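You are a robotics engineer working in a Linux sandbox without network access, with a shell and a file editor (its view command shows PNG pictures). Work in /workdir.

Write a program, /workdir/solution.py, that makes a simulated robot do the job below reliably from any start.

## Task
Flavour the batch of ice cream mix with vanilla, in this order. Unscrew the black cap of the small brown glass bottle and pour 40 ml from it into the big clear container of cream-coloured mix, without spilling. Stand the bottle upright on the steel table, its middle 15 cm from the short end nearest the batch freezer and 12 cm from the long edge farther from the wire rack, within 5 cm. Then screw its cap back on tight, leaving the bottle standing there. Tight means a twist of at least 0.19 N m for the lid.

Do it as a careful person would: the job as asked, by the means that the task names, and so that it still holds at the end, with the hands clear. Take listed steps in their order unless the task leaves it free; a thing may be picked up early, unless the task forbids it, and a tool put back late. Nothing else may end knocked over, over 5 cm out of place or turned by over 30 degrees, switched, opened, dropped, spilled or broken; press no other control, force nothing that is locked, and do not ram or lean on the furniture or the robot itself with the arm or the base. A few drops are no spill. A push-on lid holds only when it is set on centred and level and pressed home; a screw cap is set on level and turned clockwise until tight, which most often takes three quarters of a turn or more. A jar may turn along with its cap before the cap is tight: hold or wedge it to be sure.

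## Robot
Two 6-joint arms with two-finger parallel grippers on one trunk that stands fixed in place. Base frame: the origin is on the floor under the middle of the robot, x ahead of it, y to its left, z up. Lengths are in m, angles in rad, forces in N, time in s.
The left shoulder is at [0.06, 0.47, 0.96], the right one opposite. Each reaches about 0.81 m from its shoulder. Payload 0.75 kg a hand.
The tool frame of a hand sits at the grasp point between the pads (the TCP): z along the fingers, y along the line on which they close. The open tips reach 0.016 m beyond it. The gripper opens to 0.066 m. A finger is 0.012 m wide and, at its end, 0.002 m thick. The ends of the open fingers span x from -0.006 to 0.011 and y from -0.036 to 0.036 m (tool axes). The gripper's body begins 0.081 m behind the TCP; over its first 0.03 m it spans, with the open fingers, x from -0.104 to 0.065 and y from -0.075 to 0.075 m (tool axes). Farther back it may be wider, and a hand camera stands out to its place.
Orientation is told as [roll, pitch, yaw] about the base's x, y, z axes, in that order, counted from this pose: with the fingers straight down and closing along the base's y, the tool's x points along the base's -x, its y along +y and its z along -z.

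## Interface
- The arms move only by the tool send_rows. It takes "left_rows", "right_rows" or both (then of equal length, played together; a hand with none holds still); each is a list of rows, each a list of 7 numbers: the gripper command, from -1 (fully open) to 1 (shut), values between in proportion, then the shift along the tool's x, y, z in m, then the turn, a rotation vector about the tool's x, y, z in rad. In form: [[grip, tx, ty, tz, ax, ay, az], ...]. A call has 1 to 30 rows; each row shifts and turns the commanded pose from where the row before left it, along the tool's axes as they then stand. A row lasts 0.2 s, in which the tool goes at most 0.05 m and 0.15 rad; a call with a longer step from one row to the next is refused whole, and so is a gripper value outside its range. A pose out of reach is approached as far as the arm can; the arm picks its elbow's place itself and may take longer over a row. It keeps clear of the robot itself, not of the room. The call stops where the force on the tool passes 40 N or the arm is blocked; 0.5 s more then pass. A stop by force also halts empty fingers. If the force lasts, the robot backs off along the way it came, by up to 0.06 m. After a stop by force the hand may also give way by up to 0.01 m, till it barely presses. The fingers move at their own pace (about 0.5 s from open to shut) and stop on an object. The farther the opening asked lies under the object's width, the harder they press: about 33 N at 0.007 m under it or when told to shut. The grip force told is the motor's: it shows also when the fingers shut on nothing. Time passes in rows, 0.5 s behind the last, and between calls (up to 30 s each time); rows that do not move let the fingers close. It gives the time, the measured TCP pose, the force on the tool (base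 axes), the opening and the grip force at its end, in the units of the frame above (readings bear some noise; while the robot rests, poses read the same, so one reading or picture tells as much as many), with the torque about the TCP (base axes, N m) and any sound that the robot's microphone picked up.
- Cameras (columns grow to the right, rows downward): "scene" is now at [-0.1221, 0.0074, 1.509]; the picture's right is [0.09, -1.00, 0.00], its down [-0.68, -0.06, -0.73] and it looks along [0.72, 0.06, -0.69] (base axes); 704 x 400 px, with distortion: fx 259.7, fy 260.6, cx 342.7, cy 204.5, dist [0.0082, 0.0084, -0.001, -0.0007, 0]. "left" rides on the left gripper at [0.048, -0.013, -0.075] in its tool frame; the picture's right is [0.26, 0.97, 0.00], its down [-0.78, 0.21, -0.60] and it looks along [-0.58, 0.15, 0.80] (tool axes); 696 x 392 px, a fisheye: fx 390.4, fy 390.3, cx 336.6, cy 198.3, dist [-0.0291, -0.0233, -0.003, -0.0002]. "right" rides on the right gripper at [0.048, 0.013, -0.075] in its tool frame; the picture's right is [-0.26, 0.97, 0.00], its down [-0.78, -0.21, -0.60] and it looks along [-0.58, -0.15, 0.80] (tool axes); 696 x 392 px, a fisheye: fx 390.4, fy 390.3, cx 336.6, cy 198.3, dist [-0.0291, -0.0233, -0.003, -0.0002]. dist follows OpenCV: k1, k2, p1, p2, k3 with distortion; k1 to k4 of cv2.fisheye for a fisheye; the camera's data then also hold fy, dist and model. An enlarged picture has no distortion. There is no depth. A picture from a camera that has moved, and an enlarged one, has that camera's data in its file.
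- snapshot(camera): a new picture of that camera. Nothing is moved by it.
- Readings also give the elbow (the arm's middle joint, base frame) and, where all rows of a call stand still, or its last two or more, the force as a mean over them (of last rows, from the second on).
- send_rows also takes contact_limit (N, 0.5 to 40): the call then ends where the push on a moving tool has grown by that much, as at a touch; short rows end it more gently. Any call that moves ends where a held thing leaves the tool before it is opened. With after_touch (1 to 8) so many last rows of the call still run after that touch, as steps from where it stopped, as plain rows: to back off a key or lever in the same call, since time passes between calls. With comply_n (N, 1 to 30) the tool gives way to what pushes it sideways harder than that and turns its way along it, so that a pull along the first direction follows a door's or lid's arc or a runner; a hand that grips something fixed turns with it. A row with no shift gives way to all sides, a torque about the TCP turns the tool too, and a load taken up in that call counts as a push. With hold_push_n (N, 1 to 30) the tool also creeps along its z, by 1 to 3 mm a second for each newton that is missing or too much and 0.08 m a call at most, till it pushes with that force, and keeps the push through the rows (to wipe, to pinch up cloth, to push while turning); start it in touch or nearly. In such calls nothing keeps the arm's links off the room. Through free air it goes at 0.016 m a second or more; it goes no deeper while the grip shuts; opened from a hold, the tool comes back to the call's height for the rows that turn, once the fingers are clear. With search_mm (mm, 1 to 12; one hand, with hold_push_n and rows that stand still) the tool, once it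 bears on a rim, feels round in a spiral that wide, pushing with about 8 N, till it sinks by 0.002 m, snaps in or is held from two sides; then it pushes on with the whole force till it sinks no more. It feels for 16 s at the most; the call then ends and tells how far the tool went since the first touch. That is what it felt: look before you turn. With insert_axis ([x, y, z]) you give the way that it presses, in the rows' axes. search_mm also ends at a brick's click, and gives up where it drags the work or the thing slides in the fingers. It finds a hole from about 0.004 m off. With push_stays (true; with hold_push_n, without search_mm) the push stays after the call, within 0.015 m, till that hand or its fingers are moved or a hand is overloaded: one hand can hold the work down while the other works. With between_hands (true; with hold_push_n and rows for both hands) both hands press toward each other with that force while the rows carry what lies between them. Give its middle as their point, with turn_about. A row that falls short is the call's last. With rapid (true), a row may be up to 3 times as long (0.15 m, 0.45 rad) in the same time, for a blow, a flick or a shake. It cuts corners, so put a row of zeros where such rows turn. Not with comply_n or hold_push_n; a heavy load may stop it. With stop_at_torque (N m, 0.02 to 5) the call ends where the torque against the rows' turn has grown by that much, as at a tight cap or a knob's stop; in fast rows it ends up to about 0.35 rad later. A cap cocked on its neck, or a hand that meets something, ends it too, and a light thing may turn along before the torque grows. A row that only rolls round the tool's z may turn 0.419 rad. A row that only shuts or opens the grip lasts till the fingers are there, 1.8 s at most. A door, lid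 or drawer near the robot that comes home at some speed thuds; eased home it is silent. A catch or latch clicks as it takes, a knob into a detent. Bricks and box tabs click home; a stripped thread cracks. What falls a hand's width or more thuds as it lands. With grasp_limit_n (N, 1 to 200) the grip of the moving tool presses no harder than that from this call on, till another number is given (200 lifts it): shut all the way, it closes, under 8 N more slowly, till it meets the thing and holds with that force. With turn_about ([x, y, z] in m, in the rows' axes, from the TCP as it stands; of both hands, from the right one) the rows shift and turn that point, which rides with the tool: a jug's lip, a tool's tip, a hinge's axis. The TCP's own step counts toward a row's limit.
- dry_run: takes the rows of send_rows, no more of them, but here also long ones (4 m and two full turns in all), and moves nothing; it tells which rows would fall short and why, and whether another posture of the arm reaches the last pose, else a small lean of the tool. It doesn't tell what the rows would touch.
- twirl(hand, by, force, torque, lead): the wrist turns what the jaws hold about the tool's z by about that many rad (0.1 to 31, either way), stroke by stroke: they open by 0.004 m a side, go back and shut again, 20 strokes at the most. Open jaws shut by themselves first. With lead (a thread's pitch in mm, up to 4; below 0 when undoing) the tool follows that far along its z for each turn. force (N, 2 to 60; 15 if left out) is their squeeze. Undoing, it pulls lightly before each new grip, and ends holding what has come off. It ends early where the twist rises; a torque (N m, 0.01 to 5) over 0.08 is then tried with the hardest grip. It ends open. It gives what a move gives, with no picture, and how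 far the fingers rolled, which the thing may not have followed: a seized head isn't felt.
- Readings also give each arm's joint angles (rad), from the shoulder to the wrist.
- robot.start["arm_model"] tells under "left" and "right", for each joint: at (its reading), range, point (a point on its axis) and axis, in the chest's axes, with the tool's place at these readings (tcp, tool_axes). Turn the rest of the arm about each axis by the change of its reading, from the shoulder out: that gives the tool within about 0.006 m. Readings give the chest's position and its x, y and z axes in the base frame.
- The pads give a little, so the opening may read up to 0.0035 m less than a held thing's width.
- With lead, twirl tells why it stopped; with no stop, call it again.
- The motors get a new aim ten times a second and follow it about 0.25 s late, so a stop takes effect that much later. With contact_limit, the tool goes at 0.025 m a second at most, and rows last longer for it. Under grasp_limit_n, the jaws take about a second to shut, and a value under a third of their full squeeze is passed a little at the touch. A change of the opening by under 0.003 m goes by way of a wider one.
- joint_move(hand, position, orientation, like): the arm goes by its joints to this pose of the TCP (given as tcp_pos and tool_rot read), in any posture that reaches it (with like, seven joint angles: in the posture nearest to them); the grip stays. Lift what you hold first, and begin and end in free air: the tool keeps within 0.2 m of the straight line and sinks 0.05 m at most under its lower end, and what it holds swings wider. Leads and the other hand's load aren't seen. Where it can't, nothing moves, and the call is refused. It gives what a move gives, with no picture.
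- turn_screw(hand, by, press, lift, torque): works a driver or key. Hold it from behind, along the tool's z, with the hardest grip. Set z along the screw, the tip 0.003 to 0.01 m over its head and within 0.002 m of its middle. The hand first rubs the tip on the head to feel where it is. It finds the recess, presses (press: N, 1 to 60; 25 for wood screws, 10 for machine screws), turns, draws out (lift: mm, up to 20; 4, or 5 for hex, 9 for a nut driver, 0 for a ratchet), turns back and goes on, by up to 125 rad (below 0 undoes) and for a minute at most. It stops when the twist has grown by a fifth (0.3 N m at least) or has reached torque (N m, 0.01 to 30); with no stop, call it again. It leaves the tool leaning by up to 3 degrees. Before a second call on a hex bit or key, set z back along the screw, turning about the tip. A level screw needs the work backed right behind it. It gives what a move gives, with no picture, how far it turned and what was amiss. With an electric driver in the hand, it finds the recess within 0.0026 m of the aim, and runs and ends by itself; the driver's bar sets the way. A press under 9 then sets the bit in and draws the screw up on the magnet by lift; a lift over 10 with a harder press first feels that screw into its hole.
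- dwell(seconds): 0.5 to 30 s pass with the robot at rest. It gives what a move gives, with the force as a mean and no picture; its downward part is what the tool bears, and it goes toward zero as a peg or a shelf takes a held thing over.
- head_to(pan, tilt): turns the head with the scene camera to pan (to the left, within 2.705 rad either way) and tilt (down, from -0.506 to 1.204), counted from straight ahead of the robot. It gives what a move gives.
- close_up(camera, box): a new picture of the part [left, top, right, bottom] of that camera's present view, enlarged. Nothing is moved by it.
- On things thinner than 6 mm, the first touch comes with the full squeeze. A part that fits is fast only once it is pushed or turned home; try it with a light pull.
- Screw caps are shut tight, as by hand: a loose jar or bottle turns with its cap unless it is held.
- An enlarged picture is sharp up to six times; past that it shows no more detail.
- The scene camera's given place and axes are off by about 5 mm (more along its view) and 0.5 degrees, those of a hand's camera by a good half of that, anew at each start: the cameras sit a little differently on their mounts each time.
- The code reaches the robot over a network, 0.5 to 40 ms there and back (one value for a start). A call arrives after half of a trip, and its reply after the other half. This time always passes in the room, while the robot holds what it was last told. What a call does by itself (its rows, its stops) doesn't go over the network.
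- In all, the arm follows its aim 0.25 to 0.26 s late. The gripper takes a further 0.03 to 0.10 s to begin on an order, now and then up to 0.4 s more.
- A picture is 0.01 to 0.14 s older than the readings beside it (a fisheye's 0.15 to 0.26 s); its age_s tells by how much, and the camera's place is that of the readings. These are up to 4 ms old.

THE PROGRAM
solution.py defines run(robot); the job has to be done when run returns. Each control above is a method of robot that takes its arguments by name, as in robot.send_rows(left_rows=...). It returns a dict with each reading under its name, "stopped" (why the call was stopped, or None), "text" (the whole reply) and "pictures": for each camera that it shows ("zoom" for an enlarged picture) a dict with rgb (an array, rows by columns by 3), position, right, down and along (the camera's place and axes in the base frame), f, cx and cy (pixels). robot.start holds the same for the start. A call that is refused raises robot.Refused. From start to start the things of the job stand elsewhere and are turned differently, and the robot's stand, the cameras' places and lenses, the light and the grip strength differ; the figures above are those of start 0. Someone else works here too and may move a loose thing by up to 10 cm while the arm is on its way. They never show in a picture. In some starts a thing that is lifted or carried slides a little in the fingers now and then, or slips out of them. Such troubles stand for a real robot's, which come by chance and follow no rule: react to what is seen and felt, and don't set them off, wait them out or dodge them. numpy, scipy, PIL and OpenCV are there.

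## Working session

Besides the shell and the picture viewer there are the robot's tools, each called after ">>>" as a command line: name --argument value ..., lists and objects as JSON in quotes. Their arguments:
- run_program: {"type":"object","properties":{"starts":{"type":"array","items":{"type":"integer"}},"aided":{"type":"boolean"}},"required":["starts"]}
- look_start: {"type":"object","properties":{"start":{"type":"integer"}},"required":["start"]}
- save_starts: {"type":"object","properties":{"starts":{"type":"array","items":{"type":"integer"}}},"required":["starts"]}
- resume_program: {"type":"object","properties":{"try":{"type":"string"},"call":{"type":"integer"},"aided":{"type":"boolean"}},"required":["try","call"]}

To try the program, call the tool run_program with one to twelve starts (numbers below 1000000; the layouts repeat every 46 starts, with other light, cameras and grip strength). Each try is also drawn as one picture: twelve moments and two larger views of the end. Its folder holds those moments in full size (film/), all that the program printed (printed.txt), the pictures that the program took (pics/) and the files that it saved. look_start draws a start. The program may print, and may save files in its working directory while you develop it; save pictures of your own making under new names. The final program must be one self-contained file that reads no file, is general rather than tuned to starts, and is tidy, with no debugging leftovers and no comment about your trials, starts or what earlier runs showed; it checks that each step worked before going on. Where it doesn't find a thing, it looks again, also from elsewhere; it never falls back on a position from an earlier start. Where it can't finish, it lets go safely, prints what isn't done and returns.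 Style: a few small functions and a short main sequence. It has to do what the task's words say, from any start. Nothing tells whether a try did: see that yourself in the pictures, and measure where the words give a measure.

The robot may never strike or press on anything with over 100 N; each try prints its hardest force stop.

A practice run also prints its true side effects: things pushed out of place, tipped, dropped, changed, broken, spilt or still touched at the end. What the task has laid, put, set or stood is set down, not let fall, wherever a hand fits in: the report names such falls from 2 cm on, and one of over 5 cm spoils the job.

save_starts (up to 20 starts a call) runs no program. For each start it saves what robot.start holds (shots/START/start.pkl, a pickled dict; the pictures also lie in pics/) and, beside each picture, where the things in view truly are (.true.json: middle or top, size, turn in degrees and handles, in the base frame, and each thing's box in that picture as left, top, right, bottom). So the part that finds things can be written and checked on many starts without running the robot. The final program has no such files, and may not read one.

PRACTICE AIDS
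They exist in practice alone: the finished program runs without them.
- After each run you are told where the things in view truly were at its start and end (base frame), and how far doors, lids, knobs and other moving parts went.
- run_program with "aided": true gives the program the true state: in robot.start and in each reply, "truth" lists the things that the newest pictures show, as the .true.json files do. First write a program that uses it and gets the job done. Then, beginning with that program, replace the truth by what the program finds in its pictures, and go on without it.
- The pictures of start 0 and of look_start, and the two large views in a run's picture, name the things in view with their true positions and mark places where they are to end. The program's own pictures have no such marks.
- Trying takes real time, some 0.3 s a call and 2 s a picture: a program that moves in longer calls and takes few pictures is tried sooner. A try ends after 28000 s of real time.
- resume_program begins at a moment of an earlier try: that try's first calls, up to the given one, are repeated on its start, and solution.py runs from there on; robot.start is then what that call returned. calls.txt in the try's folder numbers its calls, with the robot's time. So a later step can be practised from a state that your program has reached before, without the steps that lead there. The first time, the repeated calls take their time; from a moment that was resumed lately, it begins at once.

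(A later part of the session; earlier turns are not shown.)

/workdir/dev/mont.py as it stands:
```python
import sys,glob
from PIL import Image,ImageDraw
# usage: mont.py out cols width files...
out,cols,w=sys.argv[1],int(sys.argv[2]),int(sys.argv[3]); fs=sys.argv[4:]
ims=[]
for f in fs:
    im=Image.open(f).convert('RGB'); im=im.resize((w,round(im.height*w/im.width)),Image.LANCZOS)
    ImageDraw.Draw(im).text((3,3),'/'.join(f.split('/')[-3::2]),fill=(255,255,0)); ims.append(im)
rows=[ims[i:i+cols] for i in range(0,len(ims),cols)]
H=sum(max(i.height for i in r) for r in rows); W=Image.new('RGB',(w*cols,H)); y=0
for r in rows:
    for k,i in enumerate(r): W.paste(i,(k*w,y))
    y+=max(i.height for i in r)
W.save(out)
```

```bash
cd /workdir && ./show 030_start4 | awk '/\[169.0 #127/{p=1} p{print} /\[290.0 #203/{exit}' | grep -v "find_cont\|TRUE lid" | cut -c1-165 | head -90; ./show 030_start4 | awk '/\[396.4 #278/{p=1} p{print} /Could/{if(p)exit}' | cut -c1-165
```

```text
[169.0 #127]   set_grip l 1.0 w 0.0552 F 33 (1)
[169.0 #127]   liquid_surface level 0.0836 up [0.023, -0.015, 1.0] clear 0.57 vol 191.6
[170.8 #128]   settle l [0.322, 0.196, 0.986] err [0.9, 1.6, -4.6] [1.0, 0.4, 0.4] q [1.16, -0.11, 0.0, 2.58, -2.11, 0.88, 2.54] F16 (1)
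[173.9 #129]   swing l [0.203, 0.14, 1.34] err [3.6, -8.4, -17.8] [2.4, 1.2, 0.2] q [1.16, -0.52, 0.0, 1.67, -0.0, 0.68, 0.01] F15 (1)
[175.3 #130]   swing l [0.356, 0.265, 1.34] err [5.8, -5.1, -16.5] [1.4, 2.0, -0.2] q [0.61, -0.52, 0.0, 1.67, 0.0, 0.68, -0.0] F15 (1)
        TRUE vanilla [0.361, 0.264, 1.316] yaw 65.0 tilt 3
[177.2 #132]   swing l [0.592, 0.175, 1.304] err [3.3, -3.0, -20.6] [1.5, 2.2, -0.2] q [0.51, 0.28, 0.0, 0.93, 0.0, 0.65, 0.0] F29 (1)
[179.3 #134]   settle l [0.592, 0.175, 1.274] err [-0.1, -0.3, 1.1] [-0.1, -0.2, -0.2] q [0.5, 0.22, 0.0, 1.07, 0.01, 0.51, -0.0] F24 (2)
[180.3 #136]   fit 16 look_at_load open q 0.89 foot [0.072, 0.0001, 0.0127] d mm [1.6, 0.1, 0.7] axis [-0.977, -0.0, -0.213]
solution.py:984: RuntimeWarning: invalid value encountered in arccos
  tilts = np.arccos(turned(rolls[:, None] * UP) @ arm.load.axis @ up)
[181.6 #137]   twist -0.15 -> turn 0.59 z 1.2750 T -0.03 w 0.0552 
[183.3 #138]   twist 0.15 -> turn 0.06 z 1.2738 T -0.01 w 0.0552 
[187.5 #140]   twist -0.00 -> turn 0.06 z 1.2748 T 0.00 w 0.0552 
[187.5 #140]   tip aim 76.1 reached 0.2 poured before 0.0 (4)
        TRUE vanilla [0.59, 0.181, 1.267] yaw 71.0 tilt 2
[188.8 #142]   settle l [0.587, 0.171, 1.276] err [-0.6, 1.1, -0.5] [0.7, 0.1, 0.0] q [0.52, 0.22, 0.0, 1.07, -0.0, 0.53, 0.0] F15 (1)
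[189.8 #144]   fit 17 look_at_load open q 0.85 foot [0.0722, 0.0001, 0.0128] d mm [0.2, 0.0, 0.1] axis [-0.977, -0.001, -0.214]
[189.8 #144]   liquid_surface level 0.0838 up [-0.977, -0.006, -0.213] clear 0.43 vol 192.1
[192.7 #145]   twist 1.23 -> turn -1.49 z 1.2786 T -0.03 w 0.0552 
[194.4 #146]   twist 0.15 -> turn -1.52 z 1.2807 T 0.03 w 0.0552 
[200.6 #148]   twist -1.38 -> turn -0.02 z 1.2818 T -0.01 w 0.0548 
[200.6 #148]   tip aim 76.4 reached 75.9 poured before -0.5 (4)
        TRUE vanilla [0.583, 0.178, 1.273] yaw 68.0 tilt 1
[202.1 #150]   settle l [0.592, 0.175, 1.276] err [-1.5, -0.2, 3.0] [-0.3, -0.0, -0.1] q [0.51, 0.23, 0.0, 1.05, 0.01, 0.53, 0.01] F17 (1)
[203.1 #152]   fit 18 look_at_load open q 0.86 foot [0.0722, 0.0001, 0.0127] d mm [-0.0, -0.0, -0.1] axis [-0.973, 0.002, -0.229]
[203.1 #152]   liquid_surface level 0.0806 up [-0.974, -0.023, -0.225] clear 0.62 vol 184.5
[205.8 #153]   twist 1.29 -> turn -1.50 z 1.2794 T -0.07 w 0.0548 
[207.5 #154]   twist 0.15 -> turn -1.54 z 1.2777 T -0.02 w 0.0548 
[213.7 #156]   twist -1.44 -> turn 0.10 z 1.2782 T -0.01 w 0.0548 
[213.7 #156]   tip aim 78.8 reached 78.0 poured before 7.1 (4)
        TRUE vanilla [0.592, 0.181, 1.27] yaw 69.0 tilt 2
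[213.7 #157]   settle l [0.593, 0.175, 1.276] err [0.5, 1.2, 2.2] [-1.2, -0.7, 0.2] q [0.5, 0.23, 0.0, 1.04, 0.0, 0.53, 0.02] F8 (0)
[215.1 #159]   fit 19 look_at_load open q 0.87 foot [0.0721, 0.0001, 0.0128] d mm [-0.1, -0.0, 0.1] axis [-0.973, 0.002, -0.23]
[215.1 #159]   liquid_surface level 0.0736 up [-0.974, -0.027, -0.225] clear 0.71 vol 167.9
[218.0 #160]   twist 1.31 -> turn -1.50 z 1.2777 T -0.03 w 0.0548 
[219.7 #161]   twist 0.15 -> turn -1.54 z 1.2772 T 0.03 w 0.0548 
[225.7 #163]   twist -1.46 -> turn 0.09 z 1.2772 T -0.03 w 0.0541 
[225.7 #163]   tip aim 79.5 reached 79.2 poured before 23.8 (4)
        TRUE vanilla [0.59, 0.183, 1.267] yaw 68.0 tilt 3
[225.7 #164]   settle l [0.593, 0.175, 1.276] err [1.6, 1.4, 1.2] [-1.1, -0.9, 0.5] q [0.5, 0.24, 0.0, 1.04, -0.01, 0.52, 0.03] F8 (0)
[227.2 #166]   fit 20 look_at_load open q 0.86 foot [0.0736, 0.0001, 0.0128] d mm [1.5, 0.0, 0.0] axis [-0.964, 0.002, -0.267]
[227.2 #166]   liquid_surface level 0.0714 up [-0.965, -0.042, -0.26] clear 0.71 vol 162.6
[230.1 #167]   twist 1.36 -> turn -1.51 z 1.2754 T 0.04 w 0.0532 
[231.8 #168]   twist 0.15 -> turn -1.55 z 1.2757 T -0.05 w 0.0532 
[238.0 #170]   twist -1.51 -> turn 0.08 z 1.2751 T -0.07 w 0.0532 
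[238.0 #170]   tip aim 80.2 reached 79.5 poured before 29.0 (4)
        TRUE vanilla [0.588, 0.183, 1.264] yaw 70.0 tilt 4
[238.0 #171]   settle l [0.595, 0.173, 1.277] err [-1.4, 2.1, -2.0] [-1.9, -2.5, 0.3] q [0.5, 0.24, 0.0, 1.05, 0.0, 0.53, 0.02] F11 (0)
[239.5 #173]   fit 21 look_at_load open q 0.85 foot [0.0742, -0.001, 0.0128] d mm [0.6, -1.1, 0.0] axis [-0.956, 0.021, -0.294]
[239.5 #173]   liquid_surface level 0.0698 up [-0.958, -0.038, -0.285] clear 0.72 vol 158.8
[242.4 #174]   twist 1.39 -> turn -1.52 z 1.2752 T 0.01 w 0.0532 
[244.2 #175]   twist 0.15 -> turn -1.56 z 1.2750 T 0.02 w 0.0532 
[250.4 #177]   twist -1.54 -> turn 0.07 z 1.2754 T -0.04 w 0.0532 
[250.4 #177]   tip aim 80.3 reached 80.1 poured before 32.8 (4)
        TRUE vanilla [0.588, 0.184, 1.263] yaw 71.0 tilt 8
[251.7 #179]   settle l [0.598, 0.173, 1.277] err [-3.9, -0.1, 3.1] [-0.1, -0.1, -0.5] q [0.5, 0.3, 0.0, 0.89, 0.02, 0.71, -0.0] F32 (1)
[252.7 #181]   fit 22 look_at_load open q 0.80 foot [0.0751, -0.0028, 0.0159] d mm [0.9, -1.9, 3.1] axis [-0.937, 0.046, -0.348]
[252.7 #181]   liquid_surface level 0.0678 up [-0.941, -0.013, -0.339] clear 0.31 vol 154.1
[255.7 #182]   twist 1.43 -> turn -1.53 z 1.2812 T -0.03 w 0.0532 
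[257.5 #183]   twist 0.15 -> turn -1.57 z 1.2813 T 0.05 w 0.0532 
[263.7 #185]   twist -1.58 -> turn 0.01 z 1.2793 T -0.06 w 0.0532 
[263.7 #185]   tip aim 80.4 reached 80.1 poured before 37.5 (4)
        TRUE vanilla [0.589, 0.18, 1.268] yaw 70.0 tilt 4
[265.1 #187]   settle l [0.6, 0.174, 1.279] err [-3.0, 0.8, 2.1] [-0.5, 0.5, 0.4] q [0.5, 0.35, 0.0, 0.75, 0.01, 0.85, 0.02] F36 (1)
[266.1 #189]   fit 23 look_at_load open q 0.85 foot [0.0744, -0.002, 0.0172] d mm [-0.6, 0.8, 1.3] axis [-0.93, 0.036, -0.365]
[266.1 #189]   liquid_surface level 0.0684 up [-0.923, 0.095, -0.373] clear 0.31 vol 155.5
[268.9 #190]   twist 1.33 -> turn -1.47 z 1.2811 T 0.06 w 0.0532 
[270.6 #191]   twist 0.15 -> turn -1.53 z 1.2811 T 0.07 w 0.0532 
[276.6 #193]   twist -1.48 -> turn 0.04 z 1.2785 T 0.03 w 0.0532 
[276.6 #193]   tip aim 80.9 reached 80.4 poured before 36.1 (4)
        TRUE vanilla [0.591, 0.183, 1.267] yaw 71.0 tilt 4
[276.6 #194]   settle l [0.6, 0.173, 1.278] err [-0.1, 1.5, 0.3] [-0.7, -0.6, 0.2] q [0.5, 0.36, 0.0, 0.75, 0.01, 0.84, 0.01] F2 (0)
[278.0 #196]   fit 24 look_at_load open q 0.86 foot [0.0744, -0.0021, 0.0174] d mm [-0.1, -0.0, 0.2] axis [-0.929, 0.037, -0.368]
[278.0 #196]   liquid_surface level 0.0686 up [-0.922, 0.096, -0.376] clear 0.31 vol 156.0
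[280.8 #197]   twist 1.34 -> turn -1.47 z 1.2810 T -0.02 w 0.0532 
[282.5 #198]   twist 0.15 -> turn -1.53 z 1.2814 T 0.04 w 0.0532 
[288.5 #200]   twist -1.49 -> turn 0.06 z 1.2769 T -0.08 w 0.0532 
[288.5 #200]   tip aim 81.3 reached 80.7 poured before 35.6 (4)
        TRUE vanilla [0.592, 0.184, 1.265] yaw 72.0 tilt 4
[288.5 #201]   settle l [0.6, 0.173, 1.278] err [0.6, 2.1, -1.3] [-1.0, -0.4, 0.7] q [0.5, 0.36, 0.0, 0.75, 0.0, 0.85, 0.02] F9 (0)
[290.0 #203]   fit 25 look_at_load open q 0.88 foot [0.0742, -0.0021, 0.0206] d mm [-0.2, 0.0, 3.2] axis [-0.91, 0.036, -0.413]
[396.4 #278]   settle l [0.26, -0.034, 1.081] err [0.5, -4.1, -9.1] [0.4, 0.0, 0.1] q [1.2, 0.65, 0.0, 0.55, -0.02, 1.75, -1.18] F21 (2)
[396.4 #278] HOLD_BOTTLE right
[398.0 #279]   swing r [0.229, -0.152, 1.34] err [1.0, -0.0, -4.2] [-0.6, 0.3, -0.2] q [1.08, -0.54, 0.0, 1.66, 0.0, 0.68, -0.0] F5 (1)
[398.0 #280]   REFUSED joint_move it found no way there; nothing moved
[399.1 #281]   settle r [0.23, -0.152, 1.376] err [3.9, 7.6, -9.6] [-1.4, 0.8, -0.1] q [1.08, -0.46, 0.0, 1.46, -0.0, 0.81, 0.0] F17 (1)
[399.1 #282]   REFUSED joint_move it found no way there; nothing moved
[400.5 #283]   settle r [0.234, -0.145, 1.406] err [-1.0, 0.7, 0.3] [0.0, 0.1, 0.0] q [1.09, -0.37, 0.0, 1.24, -0.01, 0.96, 0.01] F20 (1)
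[400.5 #284]   REFUSED joint_move it found no way there; nothing moved
[401.8 #285]   settle r [0.233, -0.144, 1.447] err [0.5, -0.3, 0.5] [0.1, -0.0, -0.2] q [1.09, -0.25, 0.0, 0.94, -0.01, 1.13, 0.01] F24 (1)
[401.8 #286]   REFUSED joint_move it found no way there; nothing moved
[403.1 #287]   settle r [0.234, -0.144, 1.487] err [0.6, 0.8, 1.5] [0.0, 0.0, -0.0] q [1.09, 0.02, 0.0, 0.36, -0.01, 1.44, 0.01] F21 (1)
Could not screw the cap on: the right arm finds no way.
```

```bash
cd /workdir && ls runs/030_start4/*look_at_load.jpg | head -20 | tr '\n' ' '; python3 dev/mont.py /tmp/m.png 3 640 $(ls runs/030_start4/*look_at_load.jpg | sed -n 4,15p)
```

```text
runs/030_start4/f005_look_at_load.jpg runs/030_start4/f016_look_at_load.jpg runs/030_start4/f017_look_at_load.jpg runs/030_start4/f018_look_at_load.jpg runs/030_start4/f019_look_at_load.jpg runs/030_start4/f020_look_at_load.jpg runs/030_start4/f021_look_at_load.jpg runs/030_start4/f022_look_at_load.jpg runs/030_start4/f023_look_at_load.jpg runs/030_start4/f024_look_at_load.jpg runs/030_start4/f025_look_at_load.jpg runs/030_start4/f026_look_at_load.jpg runs/030_start4/f027_look_at_load.jpg runs/030_start4/f028_look_at_load.jpg runs/030_start4/f029_look_at_load.jpg runs/030_start4/f030_look_at_load.jpg 
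```

View /tmp/m.png

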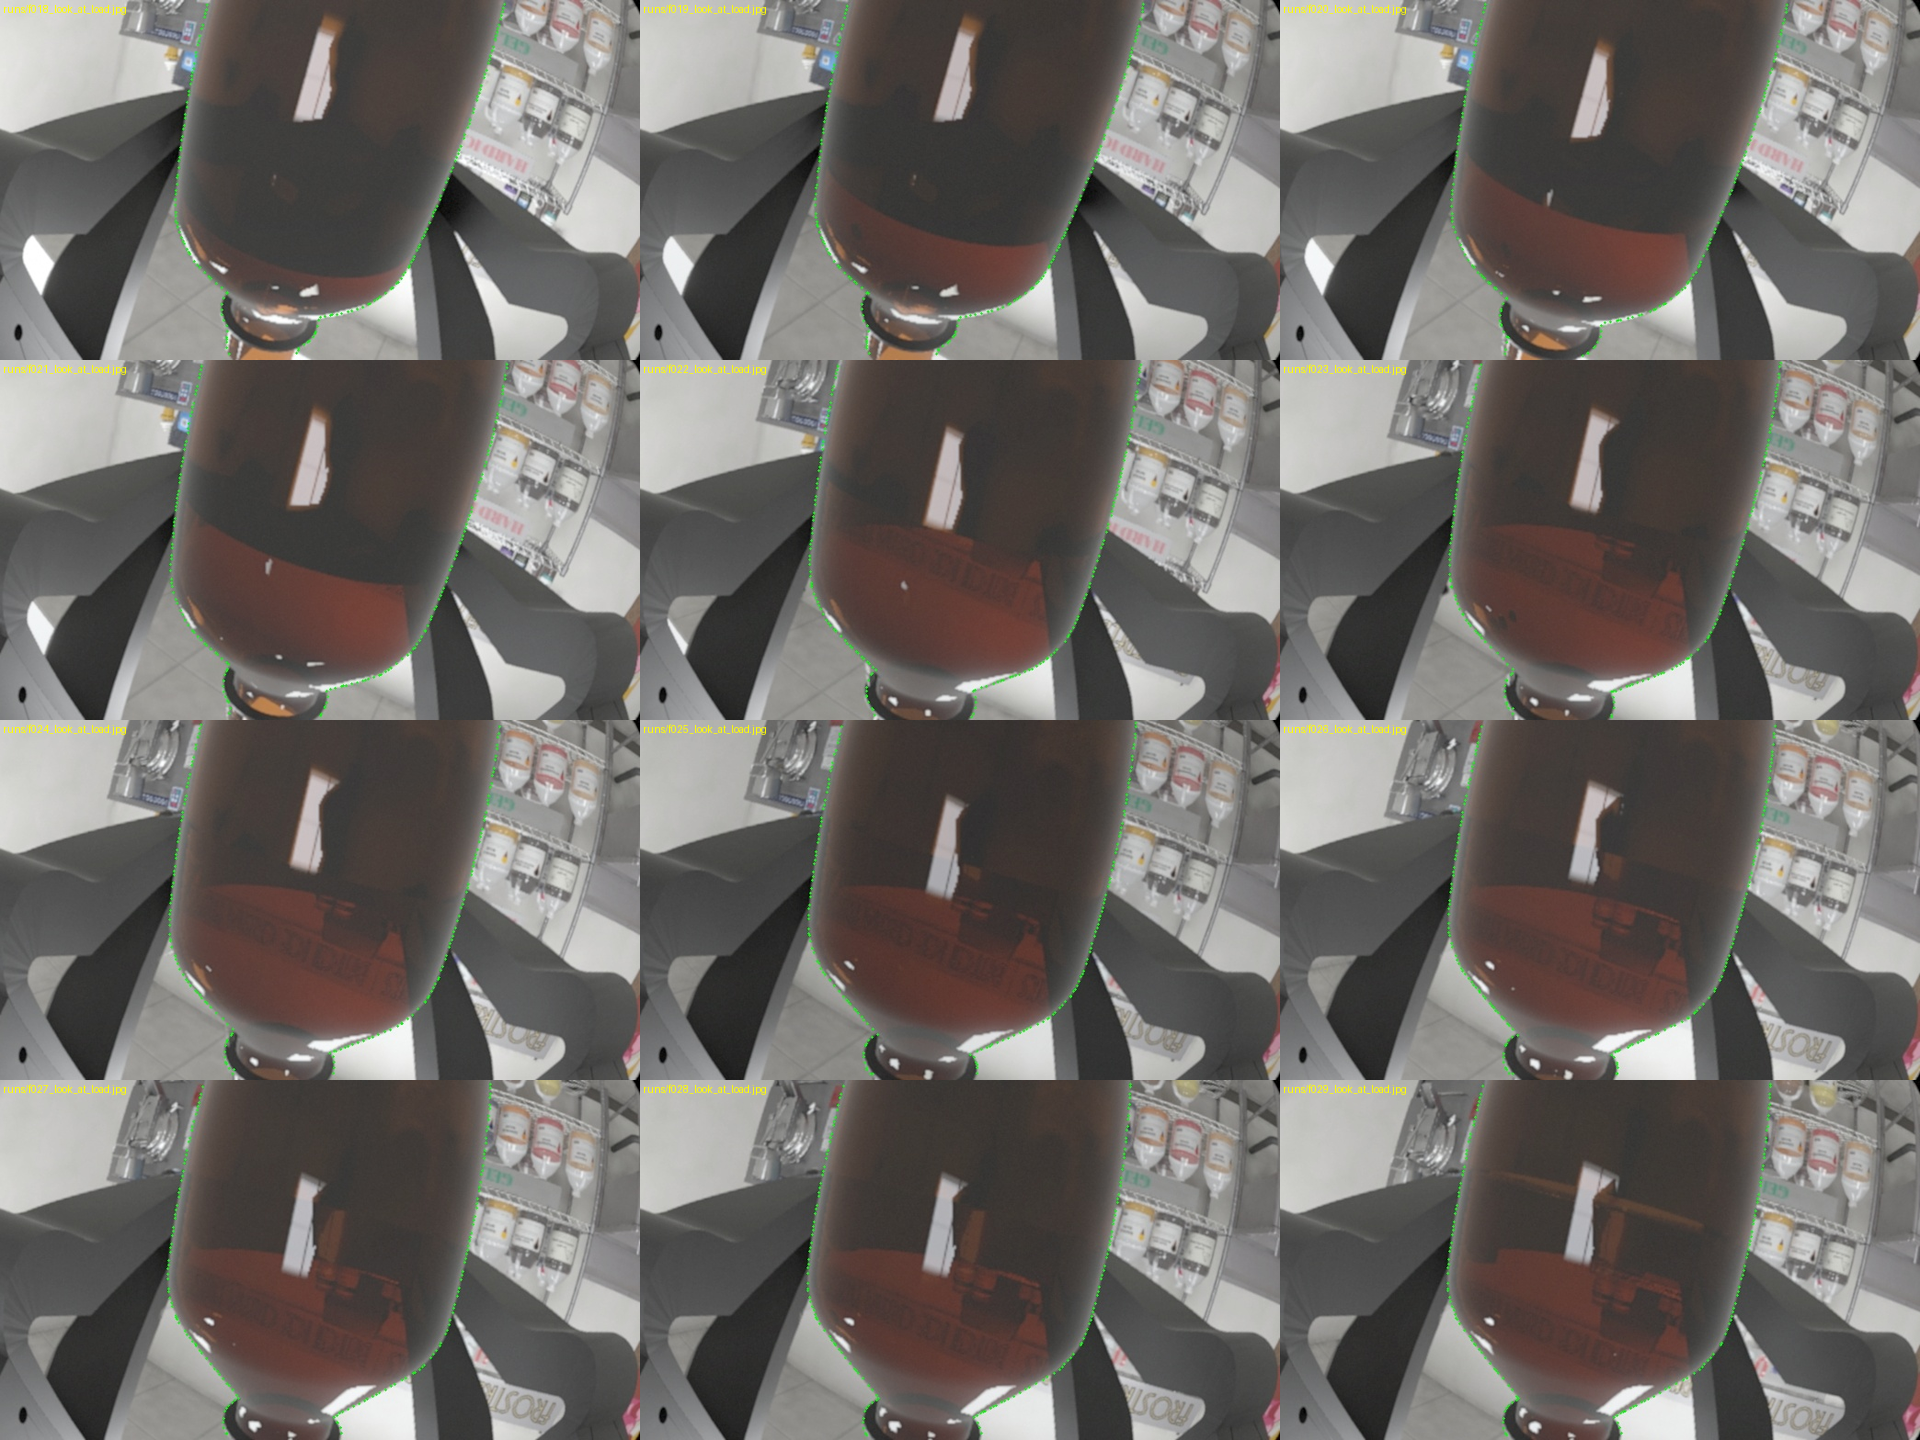

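```bash
cd /workdir; ls; wc -l src/*.py; cat src/a_head.py src/b_geom.py
```

```text
dev
last
par
pics
runs
shots
show
solution.py
src
start0
t1.py
t2.py
t3.py
tab.py
   32 src/a_head.py
   96 src/b_geom.py
  123 src/c_scene.py
   52 src/d2_bottle.py
  158 src/d_fit.py
  169 src/e_arm.py
  116 src/f_pose.py
  388 src/g_job.py
 1134 total
"""Pour 40 ml of vanilla into the ice cream mix, stand the bottle at its place and cap it.

One hand (the worker) turns the cap and pours; the other (the helper) steadies the bottle.
Lengths are in m, angles in rad, volumes in ml; positions are in the base frame as the arms read it.
"""
from collections import namedtuple

import cv2
import numpy as np
from scipy.optimize import least_squares
from scipy.spatial.transform import Rotation

DOSE = 40.0
GOAL_ON_TABLE = (0.15, 0.12)        # from the short end, from the long edge
TABLE_Z = 0.89
UP = np.array([0.0, 0.0, 1.0])

# The round things, as (radius, height) outlines from the foot upward.
GLASS = [(0, 0), (.027, 0), (.0287, .001), (.0295, .003), (.0295, .083), (.029, .0868),
         (.0272, .091), (.0239, .095), (.0142, .1066), (.0123, .1095), (.0115, .113),
         (.0115, .1174), (.0144, .1177), (.0144, .1191), (.0115, .1194)]
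OPEN_BOTTLE = GLASS + [(.0115, .135), (0, .135)]
CAPPED_BOTTLE = GLASS + [(.0115, .123), (.0146, .123), (.0146, .137), (.0137, .138), (0, .138)]
NECK = [(0, .1177)] + OPEN_BOTTLE[-5:]
CAP = [(0, 0), (.0146, 0), (.0146, .014), (.0137, .015), (0, .015)]
CONTAINER = [(0, 0), (.087, 0), (.091, .004), (.105, .277), (.11, .278), (.11, .284), (0, .284)]
LIP, MOUTH, WALL, BORE, LABEL_WIDTH = .135, .0115, .002, .0275, np.radians(145)
BOTTLE_WIDTH, CAP_WIDTH, LEAD = .055, .0274, .004        # as the gripper reads them; the thread's


class Trouble(Exception):
    """A step did not work and cannot be mended."""


# ---------------------------------------------------------------- geometry

def unit(v):
    return np.asarray(v, float) / np.linalg.norm(v)


def turned(rotvec):
    return Rotation.from_rotvec(rotvec).as_matrix()


def heading(yaw):
    return np.stack([np.cos(yaw), np.sin(yaw), np.zeros_like(yaw)], -1)


def bearing(v):
    return np.arctan2(v[1], v[0])


def wrap(angle):
    return (angle + np.pi) % (2 * np.pi) - np.pi


def apart(a, b):
    """Distance as seen from above."""
    return np.linalg.norm((np.asarray(a) - b)[..., :2], axis=-1)


def frame(axis, toward=(0.3, 0.9, 0.1)):
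    """Axes (as columns) with z along axis and x as near to toward as can be."""
    z = unit(axis)
    x = unit(toward - z * (z @ toward))
    return np.c_[x, np.cross(z, x), z]


def silhouette(shape, eye):
    """Points and outward normals of a round shape's outline seen from eye, in its own frame."""
    corners, samples, before = np.array(shape, float), [], None
    for a, b in zip(corners[:-1], corners[1:]):
        slope = np.arctan2(a[0] - b[0], b[1] - a[1])
        if before is not None:
            samples += [(*a, t) for t in np.arange(before, slope, 0.02)]
        n = max(1, int(np.linalg.norm(b - a) / corners.max() * 170))
        samples += [(*(a + (b - a) * (i + .5) / n), slope) for i in range(n)]
        before = slope
    r, z, slope = np.array(samples).T
    cos = (np.cos(slope) * r + np.sin(slope) * (z - eye[2])) / (
        np.maximum(np.cos(slope), 1e-6) * np.hypot(*eye[:2]) + 1e-12)
    r, z, slope, cos = [np.tile(v[np.abs(cos) < 1], 2) for v in (r, z, slope, cos)]
    out = heading(bearing(eye) + np.arccos(cos) * np.repeat([1, -1], len(cos) // 2))
    points = out * r[:, None] + UP * z[:, None]
    normals = out * np.cos(slope)[:, None] + UP * np.sin(slope)[:, None]
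    ray = (points - eye) / np.linalg.norm(points - eye, axis=1)[:, None]
    along = np.linspace(-1, 1, 121)[None, :, None] * corners.max()
    probe = (points + normals * 0.0004)[:, None] + ray[:, None] * along
    heights = corners[:, 1] + 1e-9 * np.arange(len(corners))
    radius = np.interp(probe[..., 2], heights, corners[:, 0], left=-1, right=-1)
    free = (apart(probe, 0) >= radius).all(1)
    return points[free], normals[free]


# ---------------------------------------------------------------- pictures

def project(pic, points):
    d = np.asarray(points, float) - pic["position"]
    x, y, z = d @ pic["right"], d @ pic["down"], d @ pic["along"]
    k = pic.get("dist")
    if pic.get("model") == "fisheye":
        r = np.maximum(np.hypot(x, y), 1e-9)
        t = np.arctan2(r, z)
        scale = t * np.polyval([k[3], k[2], k[1], k[0], 1], t * t) / r
        a, b = x * scale, y * scale
    else:
        a, b = x / np.maximum(z, 1e-3), y / np.maximum(z, 1e-3)
        if k is not None:
            r2 = np.minimum(a * a + b * b, 4)
            gain = np.polyval([k[4], k[1], k[0], 1], r2)
            a, b = (a * gain + 2 * k[2] * a * b + k[3] * (r2 + 2 * a * a),
                    b * gain + 2 * k[3] * a * b + k[2] * (r2 + 2 * b * b))
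    return np.stack([pic["cx"] + pic["f"] * a, pic["cy"] + pic.get("fy", pic["f"]) * b], -1)


def in_view(pic, uv):
    return ((uv > 3) & (uv < np.array(pic["rgb"].shape[1::-1]) - 4)).all(-1)


def tones(pic, blur=0.9):
    """Logarithmic colours, in which contrasts do not depend on the light."""
    return cv2.GaussianBlur(np.log(pic["rgb"].astype(np.float32) + 22), (0, 0), blur)


def sample(image, uv):
    uv = uv.astype(np.float32)
    return cv2.remap(image, uv[..., 0], uv[..., 1], cv2.INTER_LINEAR,
                     borderMode=cv2.BORDER_REPLICATE)
```

```bash
cd /workdir; cat src/c_scene.py
```

```text
# ---------------------------------------------------------------- finding things from the head

class Table(namedtuple("Table", "corner axes")):
    """The corner between the freezer's end and the front edge, and the two edges' directions."""

    def point(self, along, inward):
        return self.corner + np.stack([along, inward], -1) @ self.axes

    def coordinates(self, point):
        return (point - self.corner) @ self.axes.T


def edge_ends(plan, seen):
    """How well an edge runs down the rows from each cell of a plan view, and ends there."""
    smooth = cv2.blur(plan, (2, 5))
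    contrast = np.abs(np.roll(smooth, 1, 1) - np.roll(smooth, -2, 1))
    lengthwise = np.abs(np.roll(smooth, 2, 0) - np.roll(smooth, -2, 0))
    total = np.cumsum(np.where(seen, np.sqrt(np.clip(contrast - lengthwise, 0, .25)), .15), 0)
    ahead = [(np.roll(total, -n, 0) - total) / n for n in (100, 25)]
    behind = (total - np.roll(total, 30, 0)) / 30
    return .6 * ahead[0] + .4 * ahead[1] - .6 * behind


def top_edges(pic, table):
    """The table with each edge moved to the innermost line: the apron shows a second one."""
    grey, shift = tones(pic, 0.7).mean(2), np.zeros(3)
    across = np.arange(-.012, .028, .001)
    for along, inward in (table.axes, table.axes[::-1]):
        strip = table.corner + np.arange(.03, .2, .002)[:, None, None] * along
        strip = sample(grey, project(pic, strip + across[:, None] * inward))
        contrast = np.median(np.abs(np.gradient(strip, axis=1)), 0)
        peaks = (contrast >= np.roll(contrast, 1)) & (contrast >= np.roll(contrast, -1))
        shift += inward * across[peaks & (contrast > .5 * contrast.max())].max()
    return Table(table.corner + shift, table.axes)


def find_table(pic, container):
    """The corner, right of the container and nearer, where two square edges end: (score, Table)."""
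    middle, s = np.array([.33, -.15, TABLE_Z]), np.arange(-.9, .9, .004)
    grid = np.stack(np.meshgrid(s, s, [0], indexing="ij"), -1)[:, :, 0]
    uv = project(pic, middle + grid)
    view = np.dstack([sample(tones(pic, 0.7).mean(2), uv), in_view(pic, uv)]).astype(np.float32)
    best = (0, None)
    for yaw in np.radians(np.arange(-70, 30)):
        axes = heading(np.array([yaw + np.pi / 2, yaw]))
        offset = grid[..., :2] @ axes
        plan = sample(view, (offset[..., 1::-1] - s[0]) / (s[1] - s[0]))
        plan, seen = plan[..., 0], plan[..., 1] > .99
        score = edge_ends(plan, seen) + .7 * edge_ends(plan.T, seen.T).T
        score *= seen & (np.abs(offset[..., 0]) < .16) & (np.abs(offset[..., 1]) < .55)
        score *= ((container - middle) @ axes.T - grid[..., :2] > .06).all(-1)
        i = np.unravel_index(score.argmax(), score.shape)
        if score[i] > best[0]:
            best = score[i], Table(middle + offset[i], axes)
    return best[0], best[1] and top_edges(pic, best[1])


def scan(pic, shape, marks, rate, allowed):
    """The best rated of the allowed places for a round shape on the table: (score, place).

    rate is given the colours just outside and inside the outline, and at the marks on the shape.
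    """
    colours, eye, best = tones(pic), pic["position"], (-9, None)
    colours -= np.median(colours[::8, ::8], (0, 1))
    step = max(0.003, max(shape)[0] / 20)
    for d in np.arange(.3, 1.1, step):
        yaw = np.arange(-1.3, 1.3, step / d)
        places = eye * [1, 1, 0] + UP * TABLE_Z + d * heading(yaw)
        valid = allowed(places) & in_view(pic, project(pic, places))
        if not valid.any():
            continue
        points, normals = silhouette(shape, np.array([-d, 0, eye[2] - TABLE_Z]))
        keep = np.unique(np.floor(points / (1.6 * step)), axis=0, return_index=True)[1]
        edge, gap = points[keep], normals[keep] * 1.6 * np.hypot(d, .55) / pic["f"]
        places, axes = places[valid], turned(-yaw[valid, None] * UP)
        score = rate(*[sample(colours, project(pic, places[:, None] + p @ axes))
                       for p in (edge + gap, edge - gap, np.array(marks, float))])
        if score.max() > best[0]:
            best = score.max(), places[score.argmax()]
    return best


def rate_dark(outside, inside, marks):
    contrast = np.clip((outside - inside).mean(2), -.1, .5).mean(1) * 2
    return contrast - np.clip(marks[..., 1:].mean(2) + .8, 0, 1).mean(1)


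def rate_cream(outside, inside, marks):
    """The marks are arcs across the front: the first on the mix's surface, the others below it."""
    contrast = np.minimum(np.linalg.norm(outside - inside, axis=2), .25).mean(1) / .2
    cream = [c @ [-.3, 1, -.7] for c in (marks, outside)]
    tint = np.clip((cream[0] - np.median(cream[1], axis=1, keepdims=True)) / .03, -1, 1)
    arcs = marks[..., 1].reshape(len(marks), 7, -1)
    surface = np.clip((arcs[:, 0] - arcs[:, 1]) / .15, -1, 1)
    mottle = np.abs(np.diff(arcs[:, 1:], axis=1)).mean((1, 2))
    return contrast + .5 * tint.mean(1) + .5 * surface.mean(1) - 4 * mottle


def on_table(table):
    return lambda places: (np.abs(table.coordinates(places) - [.35, .25]) < [.35, .25]).all(1)


def find_bottle(pic, table, shape):
    glass = [(-.012, y, .127) for y in (-.006, 0, .006)]
    glass += [(-.025, y, z) for y in (-.012, 0, .012) for z in (.01, .088, .095)]
    return scan(pic, shape, glass, rate_dark, on_table(table))


def find_cap(pic, table, bottle):
    top = [(x, y, .015) for x in (-.006, .006) for y in (-.006, .006)]
    hidden = bottle + np.linspace(0, .29, 12)[:, None] * (bottle - pic["position"]) * [1, 1, 0]
    return scan(pic, CAP, top, rate_dark, lambda places: on_table(table)(places) & (
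        apart(places[:, None], hidden).min(1) > .04))


def find_container(pic, before):
    mix = [(-r * np.cos(a), r * np.sin(a), z)
           for z in (.212, .196, .16, .13, .1, .07, .04)
           for r in [np.interp(z, [0, .284], [.09, .103])] for a in np.linspace(-1, 1, 9)]
    return scan(pic, CONTAINER, mix, rate_cream, lambda places: (
        np.abs(places[:, 0] - .55) < .25 if before is None else apart(places, before) < .14))
```

```bash
cd /workdir; cat src/d_fit.py src/d2_bottle.py
```

```text
# ---------------------------------------------------------------- fitting a shape in a picture

def outline(pic, shape, foot, axis, spacing=3):
    """Points in view on a round shape's outline, their pixels and their normals there."""
    axes = frame(axis)
    eye = (pic["position"] - foot) @ axes
    points, normals = silhouette(shape, eye)
    if shape in (OPEN_BOTTLE, NECK) and eye[2] > LIP + .03:
        ring = heading(bearing(eye) + np.linspace(-1.4, 1.4, 160))
        points, normals = np.r_[points, ring * MOUTH + UP * LIP], np.r_[normals, ring]
    points = foot + points @ axes.T
    uv = project(pic, points)
    normals = project(pic, points + normals @ axes.T * 1e-4) - uv
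    shown = in_view(pic, uv)
    if "held_cap" in pic:
        rays, cap = points - pic["position"], pic["held_cap"] - pic["position"]
        shown &= np.linalg.norm(np.cross(rays, cap), axis=1) > .0168 * np.linalg.norm(rays, axis=1)
    keep = np.flatnonzero(shown)
    keep = keep[np.unique(np.floor(uv[keep] / spacing), axis=0, return_index=True)[1]]
    return points[keep], uv[keep], normals[keep] / np.linalg.norm(normals[keep], axis=1)[:, None]


def match_outline(pic, shape, foot, axis, reach, lean):
    """The place within reach of foot where the picture's edges suit the shape best.

    Tells the foot, the axis and by how many pixels they may still be off.
    """
    half = (shape[0][1] + shape[-1][1]) / 2
    sight = foot + axis * half - pic["position"]
    view, pixel = frame(sight), np.linalg.norm(sight) / pic["f"]
    step = max(2.5 * pixel, reach.max() / 18)
    grey = tones(pic, step / pixel * .5).mean(2)
    slope = np.dstack(np.gradient(grey)[::-1])
    slope /= np.linalg.norm(slope, axis=2, keepdims=True) + .03
    s = step * np.arange(-(reach.max() // step), reach.max() // step + 1)
    shifts = np.stack(np.meshgrid(s, s), -1).reshape(-1, 2) @ view[:, :2].T
    play = 1 / np.linalg.norm(view[:, 2] / reach)
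    shifts -= np.outer(shifts @ (view[:, 2] / reach ** 2) * play ** 2, view[:, 2])
    shifts = shifts[(np.abs(shifts) <= reach).all(1)]
    best = (-9, foot, axis)
    for depth in np.linspace(-1, 1, 5) * min(play, .02):
        for angle in (-lean, 0, lean) if lean > .02 else (0,):
            leant = turned(view[:, 2] * angle) @ axis
            base = foot + view[:, 2] * depth + (axis - leant) * half
            points, _, normals = outline(pic, shape, base, leant, 6)
            if len(points) < 10:
                continue
            uv = project(pic, points + shifts[:, None])
            found = sample(slope, uv)
            across = (found * normals).sum(-1)
            askew = np.abs(found[..., 0] * normals[:, 1] - found[..., 1] * normals[:, 0])
            suits = np.clip(np.maximum(across, -.5 * across) - askew, 0, 1)
            score = np.where(in_view(pic, uv), suits, .15).mean(1)
            if score.max() > best[0]:
                best = score.max(), base + shifts[score.argmax()], leant
    return *best[1:], 1.5 * step / pixel + 2


def edge_profiles(image, uv, normals, offsets):
    """For each outline point, how clear an edge lies at each offset along its normal."""
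    line = uv[:, None] + normals[:, None] * offsets[:, None]
    across, along = normals[:, None], (normals[:, ::-1] * [-1, 1])[:, None]
    outer, inner = [sum(sample(image, line + side * across + k * along) for k in (-1.5, 0, 1.5))
                    for side in (1, -1)]
    step = (outer - inner) / (outer + inner + 132).mean((1, 2), keepdims=True) * 1.15
    strength = np.linalg.norm(step, axis=2) * np.where(step.sum(2) > 0, 1, .5)
    peaks = (strength >= np.roll(strength, 1, 1)) & (strength >= np.roll(strength, -1, 1))
    peaks[:, [0, -1]] = False
    return peaks * strength ** 2 / (strength ** 2 + .06 ** 2)


def fit(pic, shape, foot, axis, reach, lean=.06):
    """A round shape's foot and axis near the given ones, and the share of its outline seen.

    reach tells how far the shape may lie off, for all or for each of x, y and z; lean is the
    same for its axis. The search tries many small moves at once, in ever finer rounds.
    """
    image = cv2.GaussianBlur(pic["rgb"].astype(np.float32), (0, 0), .9)
    half, reach = (shape[0][1] + shape[-1][1]) / 2, np.ones(3) * reach
    prior, stiffness = (foot + axis * half, axis), 3 / np.r_[reach, lean, lean] ** 2
    foot, axis, spread = match_outline(pic, shape, foot, axis, reach, lean)
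    trials = np.r_[np.zeros((1, 5)), np.random.default_rng(0).normal(size=(2500, 5))]
    for spread in np.geomspace(spread, .35, 8):
        points, uv, normals = outline(pic, shape, foot, axis, 4)
        if len(points) < 10:
            return foot, axis, 0.0
        offsets = np.linspace(-1, 1, 61) * max(3 * spread, 3)
        edges = edge_profiles(image, uv, normals, offsets)
        blur = np.exp(-.5 * ((offsets - offsets[:, None]) / max(spread / 3, .5)) ** 2)
        suits = (edges[:, None] * blur).max(2)
        pivots, middle = frame(axis)[:, :2], foot + axis * half
        moves = [*np.eye(3), *(np.cross(p, points - middle) for p in pivots.T)]
        jacobian = np.stack([((project(pic, points + m * 1e-5) - uv) * normals).sum(1) * 1e5
                             for m in moves], 1)
        tightness = jacobian.T @ jacobian * 3 / len(points) / spread ** 2 + np.diag(stiffness)
        changes = trials @ np.linalg.inv(np.linalg.cholesky(tightness))
        index = np.clip(np.round(changes @ jacobian.T / offsets[31]) + 30, 0, 60).astype(int)
        home = np.r_[prior[0] - middle, np.cross(axis, prior[1]) @ pivots]
        score = suits[np.arange(len(points)), index].mean(1) - .015 * (changes - home) ** 2 @ stiffness
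        change = changes[np.argsort(score)[-6:]].mean(0)
        axis = turned(pivots @ change[3:]) @ axis
        foot = middle + change[:3] - axis * half
    return foot, axis, float(np.mean(edges[:, 18:43].max(1) > .3))


def enlarge(robot, camera, pic, shape, foot, axis, margin):
    """A new picture of the shape and its surroundings, enlarged where that gains anything."""
    points = outline(pic, shape, foot, axis)[0]
    if len(points) > 10:
        uv, pad = project(pic, points), margin * pic["f"] / np.linalg.norm(foot - pic["position"])
        low = np.maximum(uv.min(0) - pad, 0)
        high = np.minimum(uv.max(0) + pad, np.array(pic["rgb"].shape[1::-1]) - 1)
        if (high - low).max() < 260:
            box = [float(v) for v in (*low, *high)]
            return robot.close_up(camera=camera, box=box)["pictures"]["zoom"]
    return robot.snapshot(camera=camera)["pictures"][camera]


def mounted(pic, sign, error):
    """A hand camera's picture placed in the tool frame, given its mount's error."""
    along = unit([-.5767, -.1526 * sign, .8026])
    axes = turned(error[3:]) @ frame(along, np.array([-.2558 * sign, .9667, 0]))
    return dict(pic, position=np.array([.0483, .0126 * sign, -.0746]) + error[:3],
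                right=axes[:, 0], down=axes[:, 1], along=axes[:, 2])


def mount_error(pic, sign):
    """How a hand camera sits on its mount, told by the edges of the open fingers."""
    corners = np.array([[.0199, .0544, -.036], [.0085, .0333, .0175],
                        [-.0016, .033, .0167], [-.0178, .0372, -.0315]])
    spans = np.linspace(.35, .9, 14), np.linspace(.12, .9, 8), np.linspace(.1, .9, 14)
    edges = [(a + (b - a) * t, b - a) for a, b, s in zip(corners, corners[1:], spans) for t in s]
    points, tangents = np.array(edges).transpose(1, 0, 2)
    points, tangents = np.r_[points, points * [1, -1, 1]], np.r_[tangents, tangents * [-1, 1, -1]]
    error = np.zeros(6)
    nominal = mounted(pic, sign, error)
    along = project(nominal, points + tangents * 1e-3) - project(nominal, points)
    normals = along[:, ::-1] * [-1, 1] / np.linalg.norm(along, axis=1)[:, None]
    s = np.arange(-.009, .0091, .0007)
    shifts = np.stack(np.meshgrid(s, s, s), -1).reshape(-1, 3)
    uv, grey = project(nominal, points - shifts[:, None]), tones(pic).mean(2)
    contrast = sample(grey, uv + normals * 3) - sample(grey, uv - normals * 3)
    error[:3] = shifts[np.clip(contrast, -.5, .5).mean(1).argmax()]
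    grey = cv2.GaussianBlur(pic["rgb"].mean(2).astype(np.float32), (0, 0), .8)
    for width in (4, 3, 2):
        offsets = np.arange(-width, width + .01, .2)
        line = project(mounted(pic, sign, error), points)[:, None] + normals[:, None] * offsets[:, None]
        contrast = sample(grey, line + normals[:, None]) - sample(grey, line - normals[:, None])
        found, clear = line[np.arange(len(line)), contrast.argmax(1)], contrast.max(1) > 8

        def misses(x):
            miss = ((project(mounted(pic, sign, x), points) - found) * normals).sum(1)
            return np.r_[miss * clear, x / np.repeat([.006, .004], 3)]

        error = least_squares(misses, error, loss="soft_l1", f_scale=.5, x_scale=1e-3).x
    return error


# ---------------------------------------------------------------- the bottle's label and contents

def label_bearing(pic, foot):
    """The direction in which the label faces; where none of it shows, that is away from the eye."""
    grey, near = tones(pic).mean(2), bearing(pic["position"] - foot)
    around = near + np.linspace(-1.15, 1.15, 41)
    wall = foot + .0295 * heading(around)[:, None] + UP * np.linspace(.035, .068, 15)[:, None]
    glass = foot + .0295 * heading(around)[:, None] + UP * np.linspace(.008, .014, 3)[:, None]
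    bright = np.percentile(sample(grey, project(pic, wall)), 70, axis=1)
    bright -= np.percentile(sample(grey, project(pic, glass)), 30)
    middles = near + np.linspace(-np.pi, np.pi, 72, endpoint=False)
    covered = np.abs(wrap(middles[:, None] - around)) < LABEL_WIDTH / 2
    score = covered @ np.clip(bright - .55, -.25, .25)
    return bearing(heading(middles[score > score.max() - .3]).sum(0))


def liquid_surface(pic, foot, axis):
    """The liquid's level in the bottle, the true upward direction, and how clear the line is.

    Above the level the glass glows red; below it, it is all but black.
    """
    axes = frame(axis, pic["position"] - foot)
    around, heights = np.linspace(-.75, .75, 61), np.arange(.045, .095, .0002)
    slopes = np.linspace(-.06, .06, 25)
    red, green = np.moveaxis(tones(pic, 1.2), 2, 0)[:2]
    scores = []
    for slope in slopes:
        z = heights[:, None] + slope * BORE * np.sin(around)
        wall = (np.interp(z, *np.array(GLASS).T[::-1]) - WALL)[..., None] * heading(around)
        uv = project(pic, foot + (wall + UP * z[..., None]) @ axes.T)
        steps = [(np.roll(v, -3, 0) - np.roll(v, 3, 0))[3:-3]
                 for v in (sample(red, uv), sample(red - green, uv))]
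        step = np.maximum(np.minimum(steps[0], 1.5 * steps[1]), 0)
        scores.append((step / (step + .15)).mean(1))
    i, j = np.unravel_index(np.argmax(scores), np.shape(scores))
    return heights[j + 3], unit(axis - slopes[i] * axes[:, 1]), scores[i][j]


def contents(level, tilt=1e-6):
    """The volume in the bottle under a surface that meets its axis at level."""
    z = np.arange(.003, LIP, .0001)
    r = np.interp(z, *np.array(GLASS).T[::-1]) - WALL
    chord = np.clip((z - level) / (r * np.tan(tilt)), -1, 1)
    return (r * r * (np.arccos(chord) - chord * np.sqrt(1 - chord ** 2))).sum() * 100


def tilt_keeping(volume):
    """The tilt at which the bottle holds just that much."""
    tilts = np.radians(np.arange(89, 50, -1))
    return np.interp(volume, [contents(LIP - .0095 * np.tan(t), t) for t in tilts], tilts)
```

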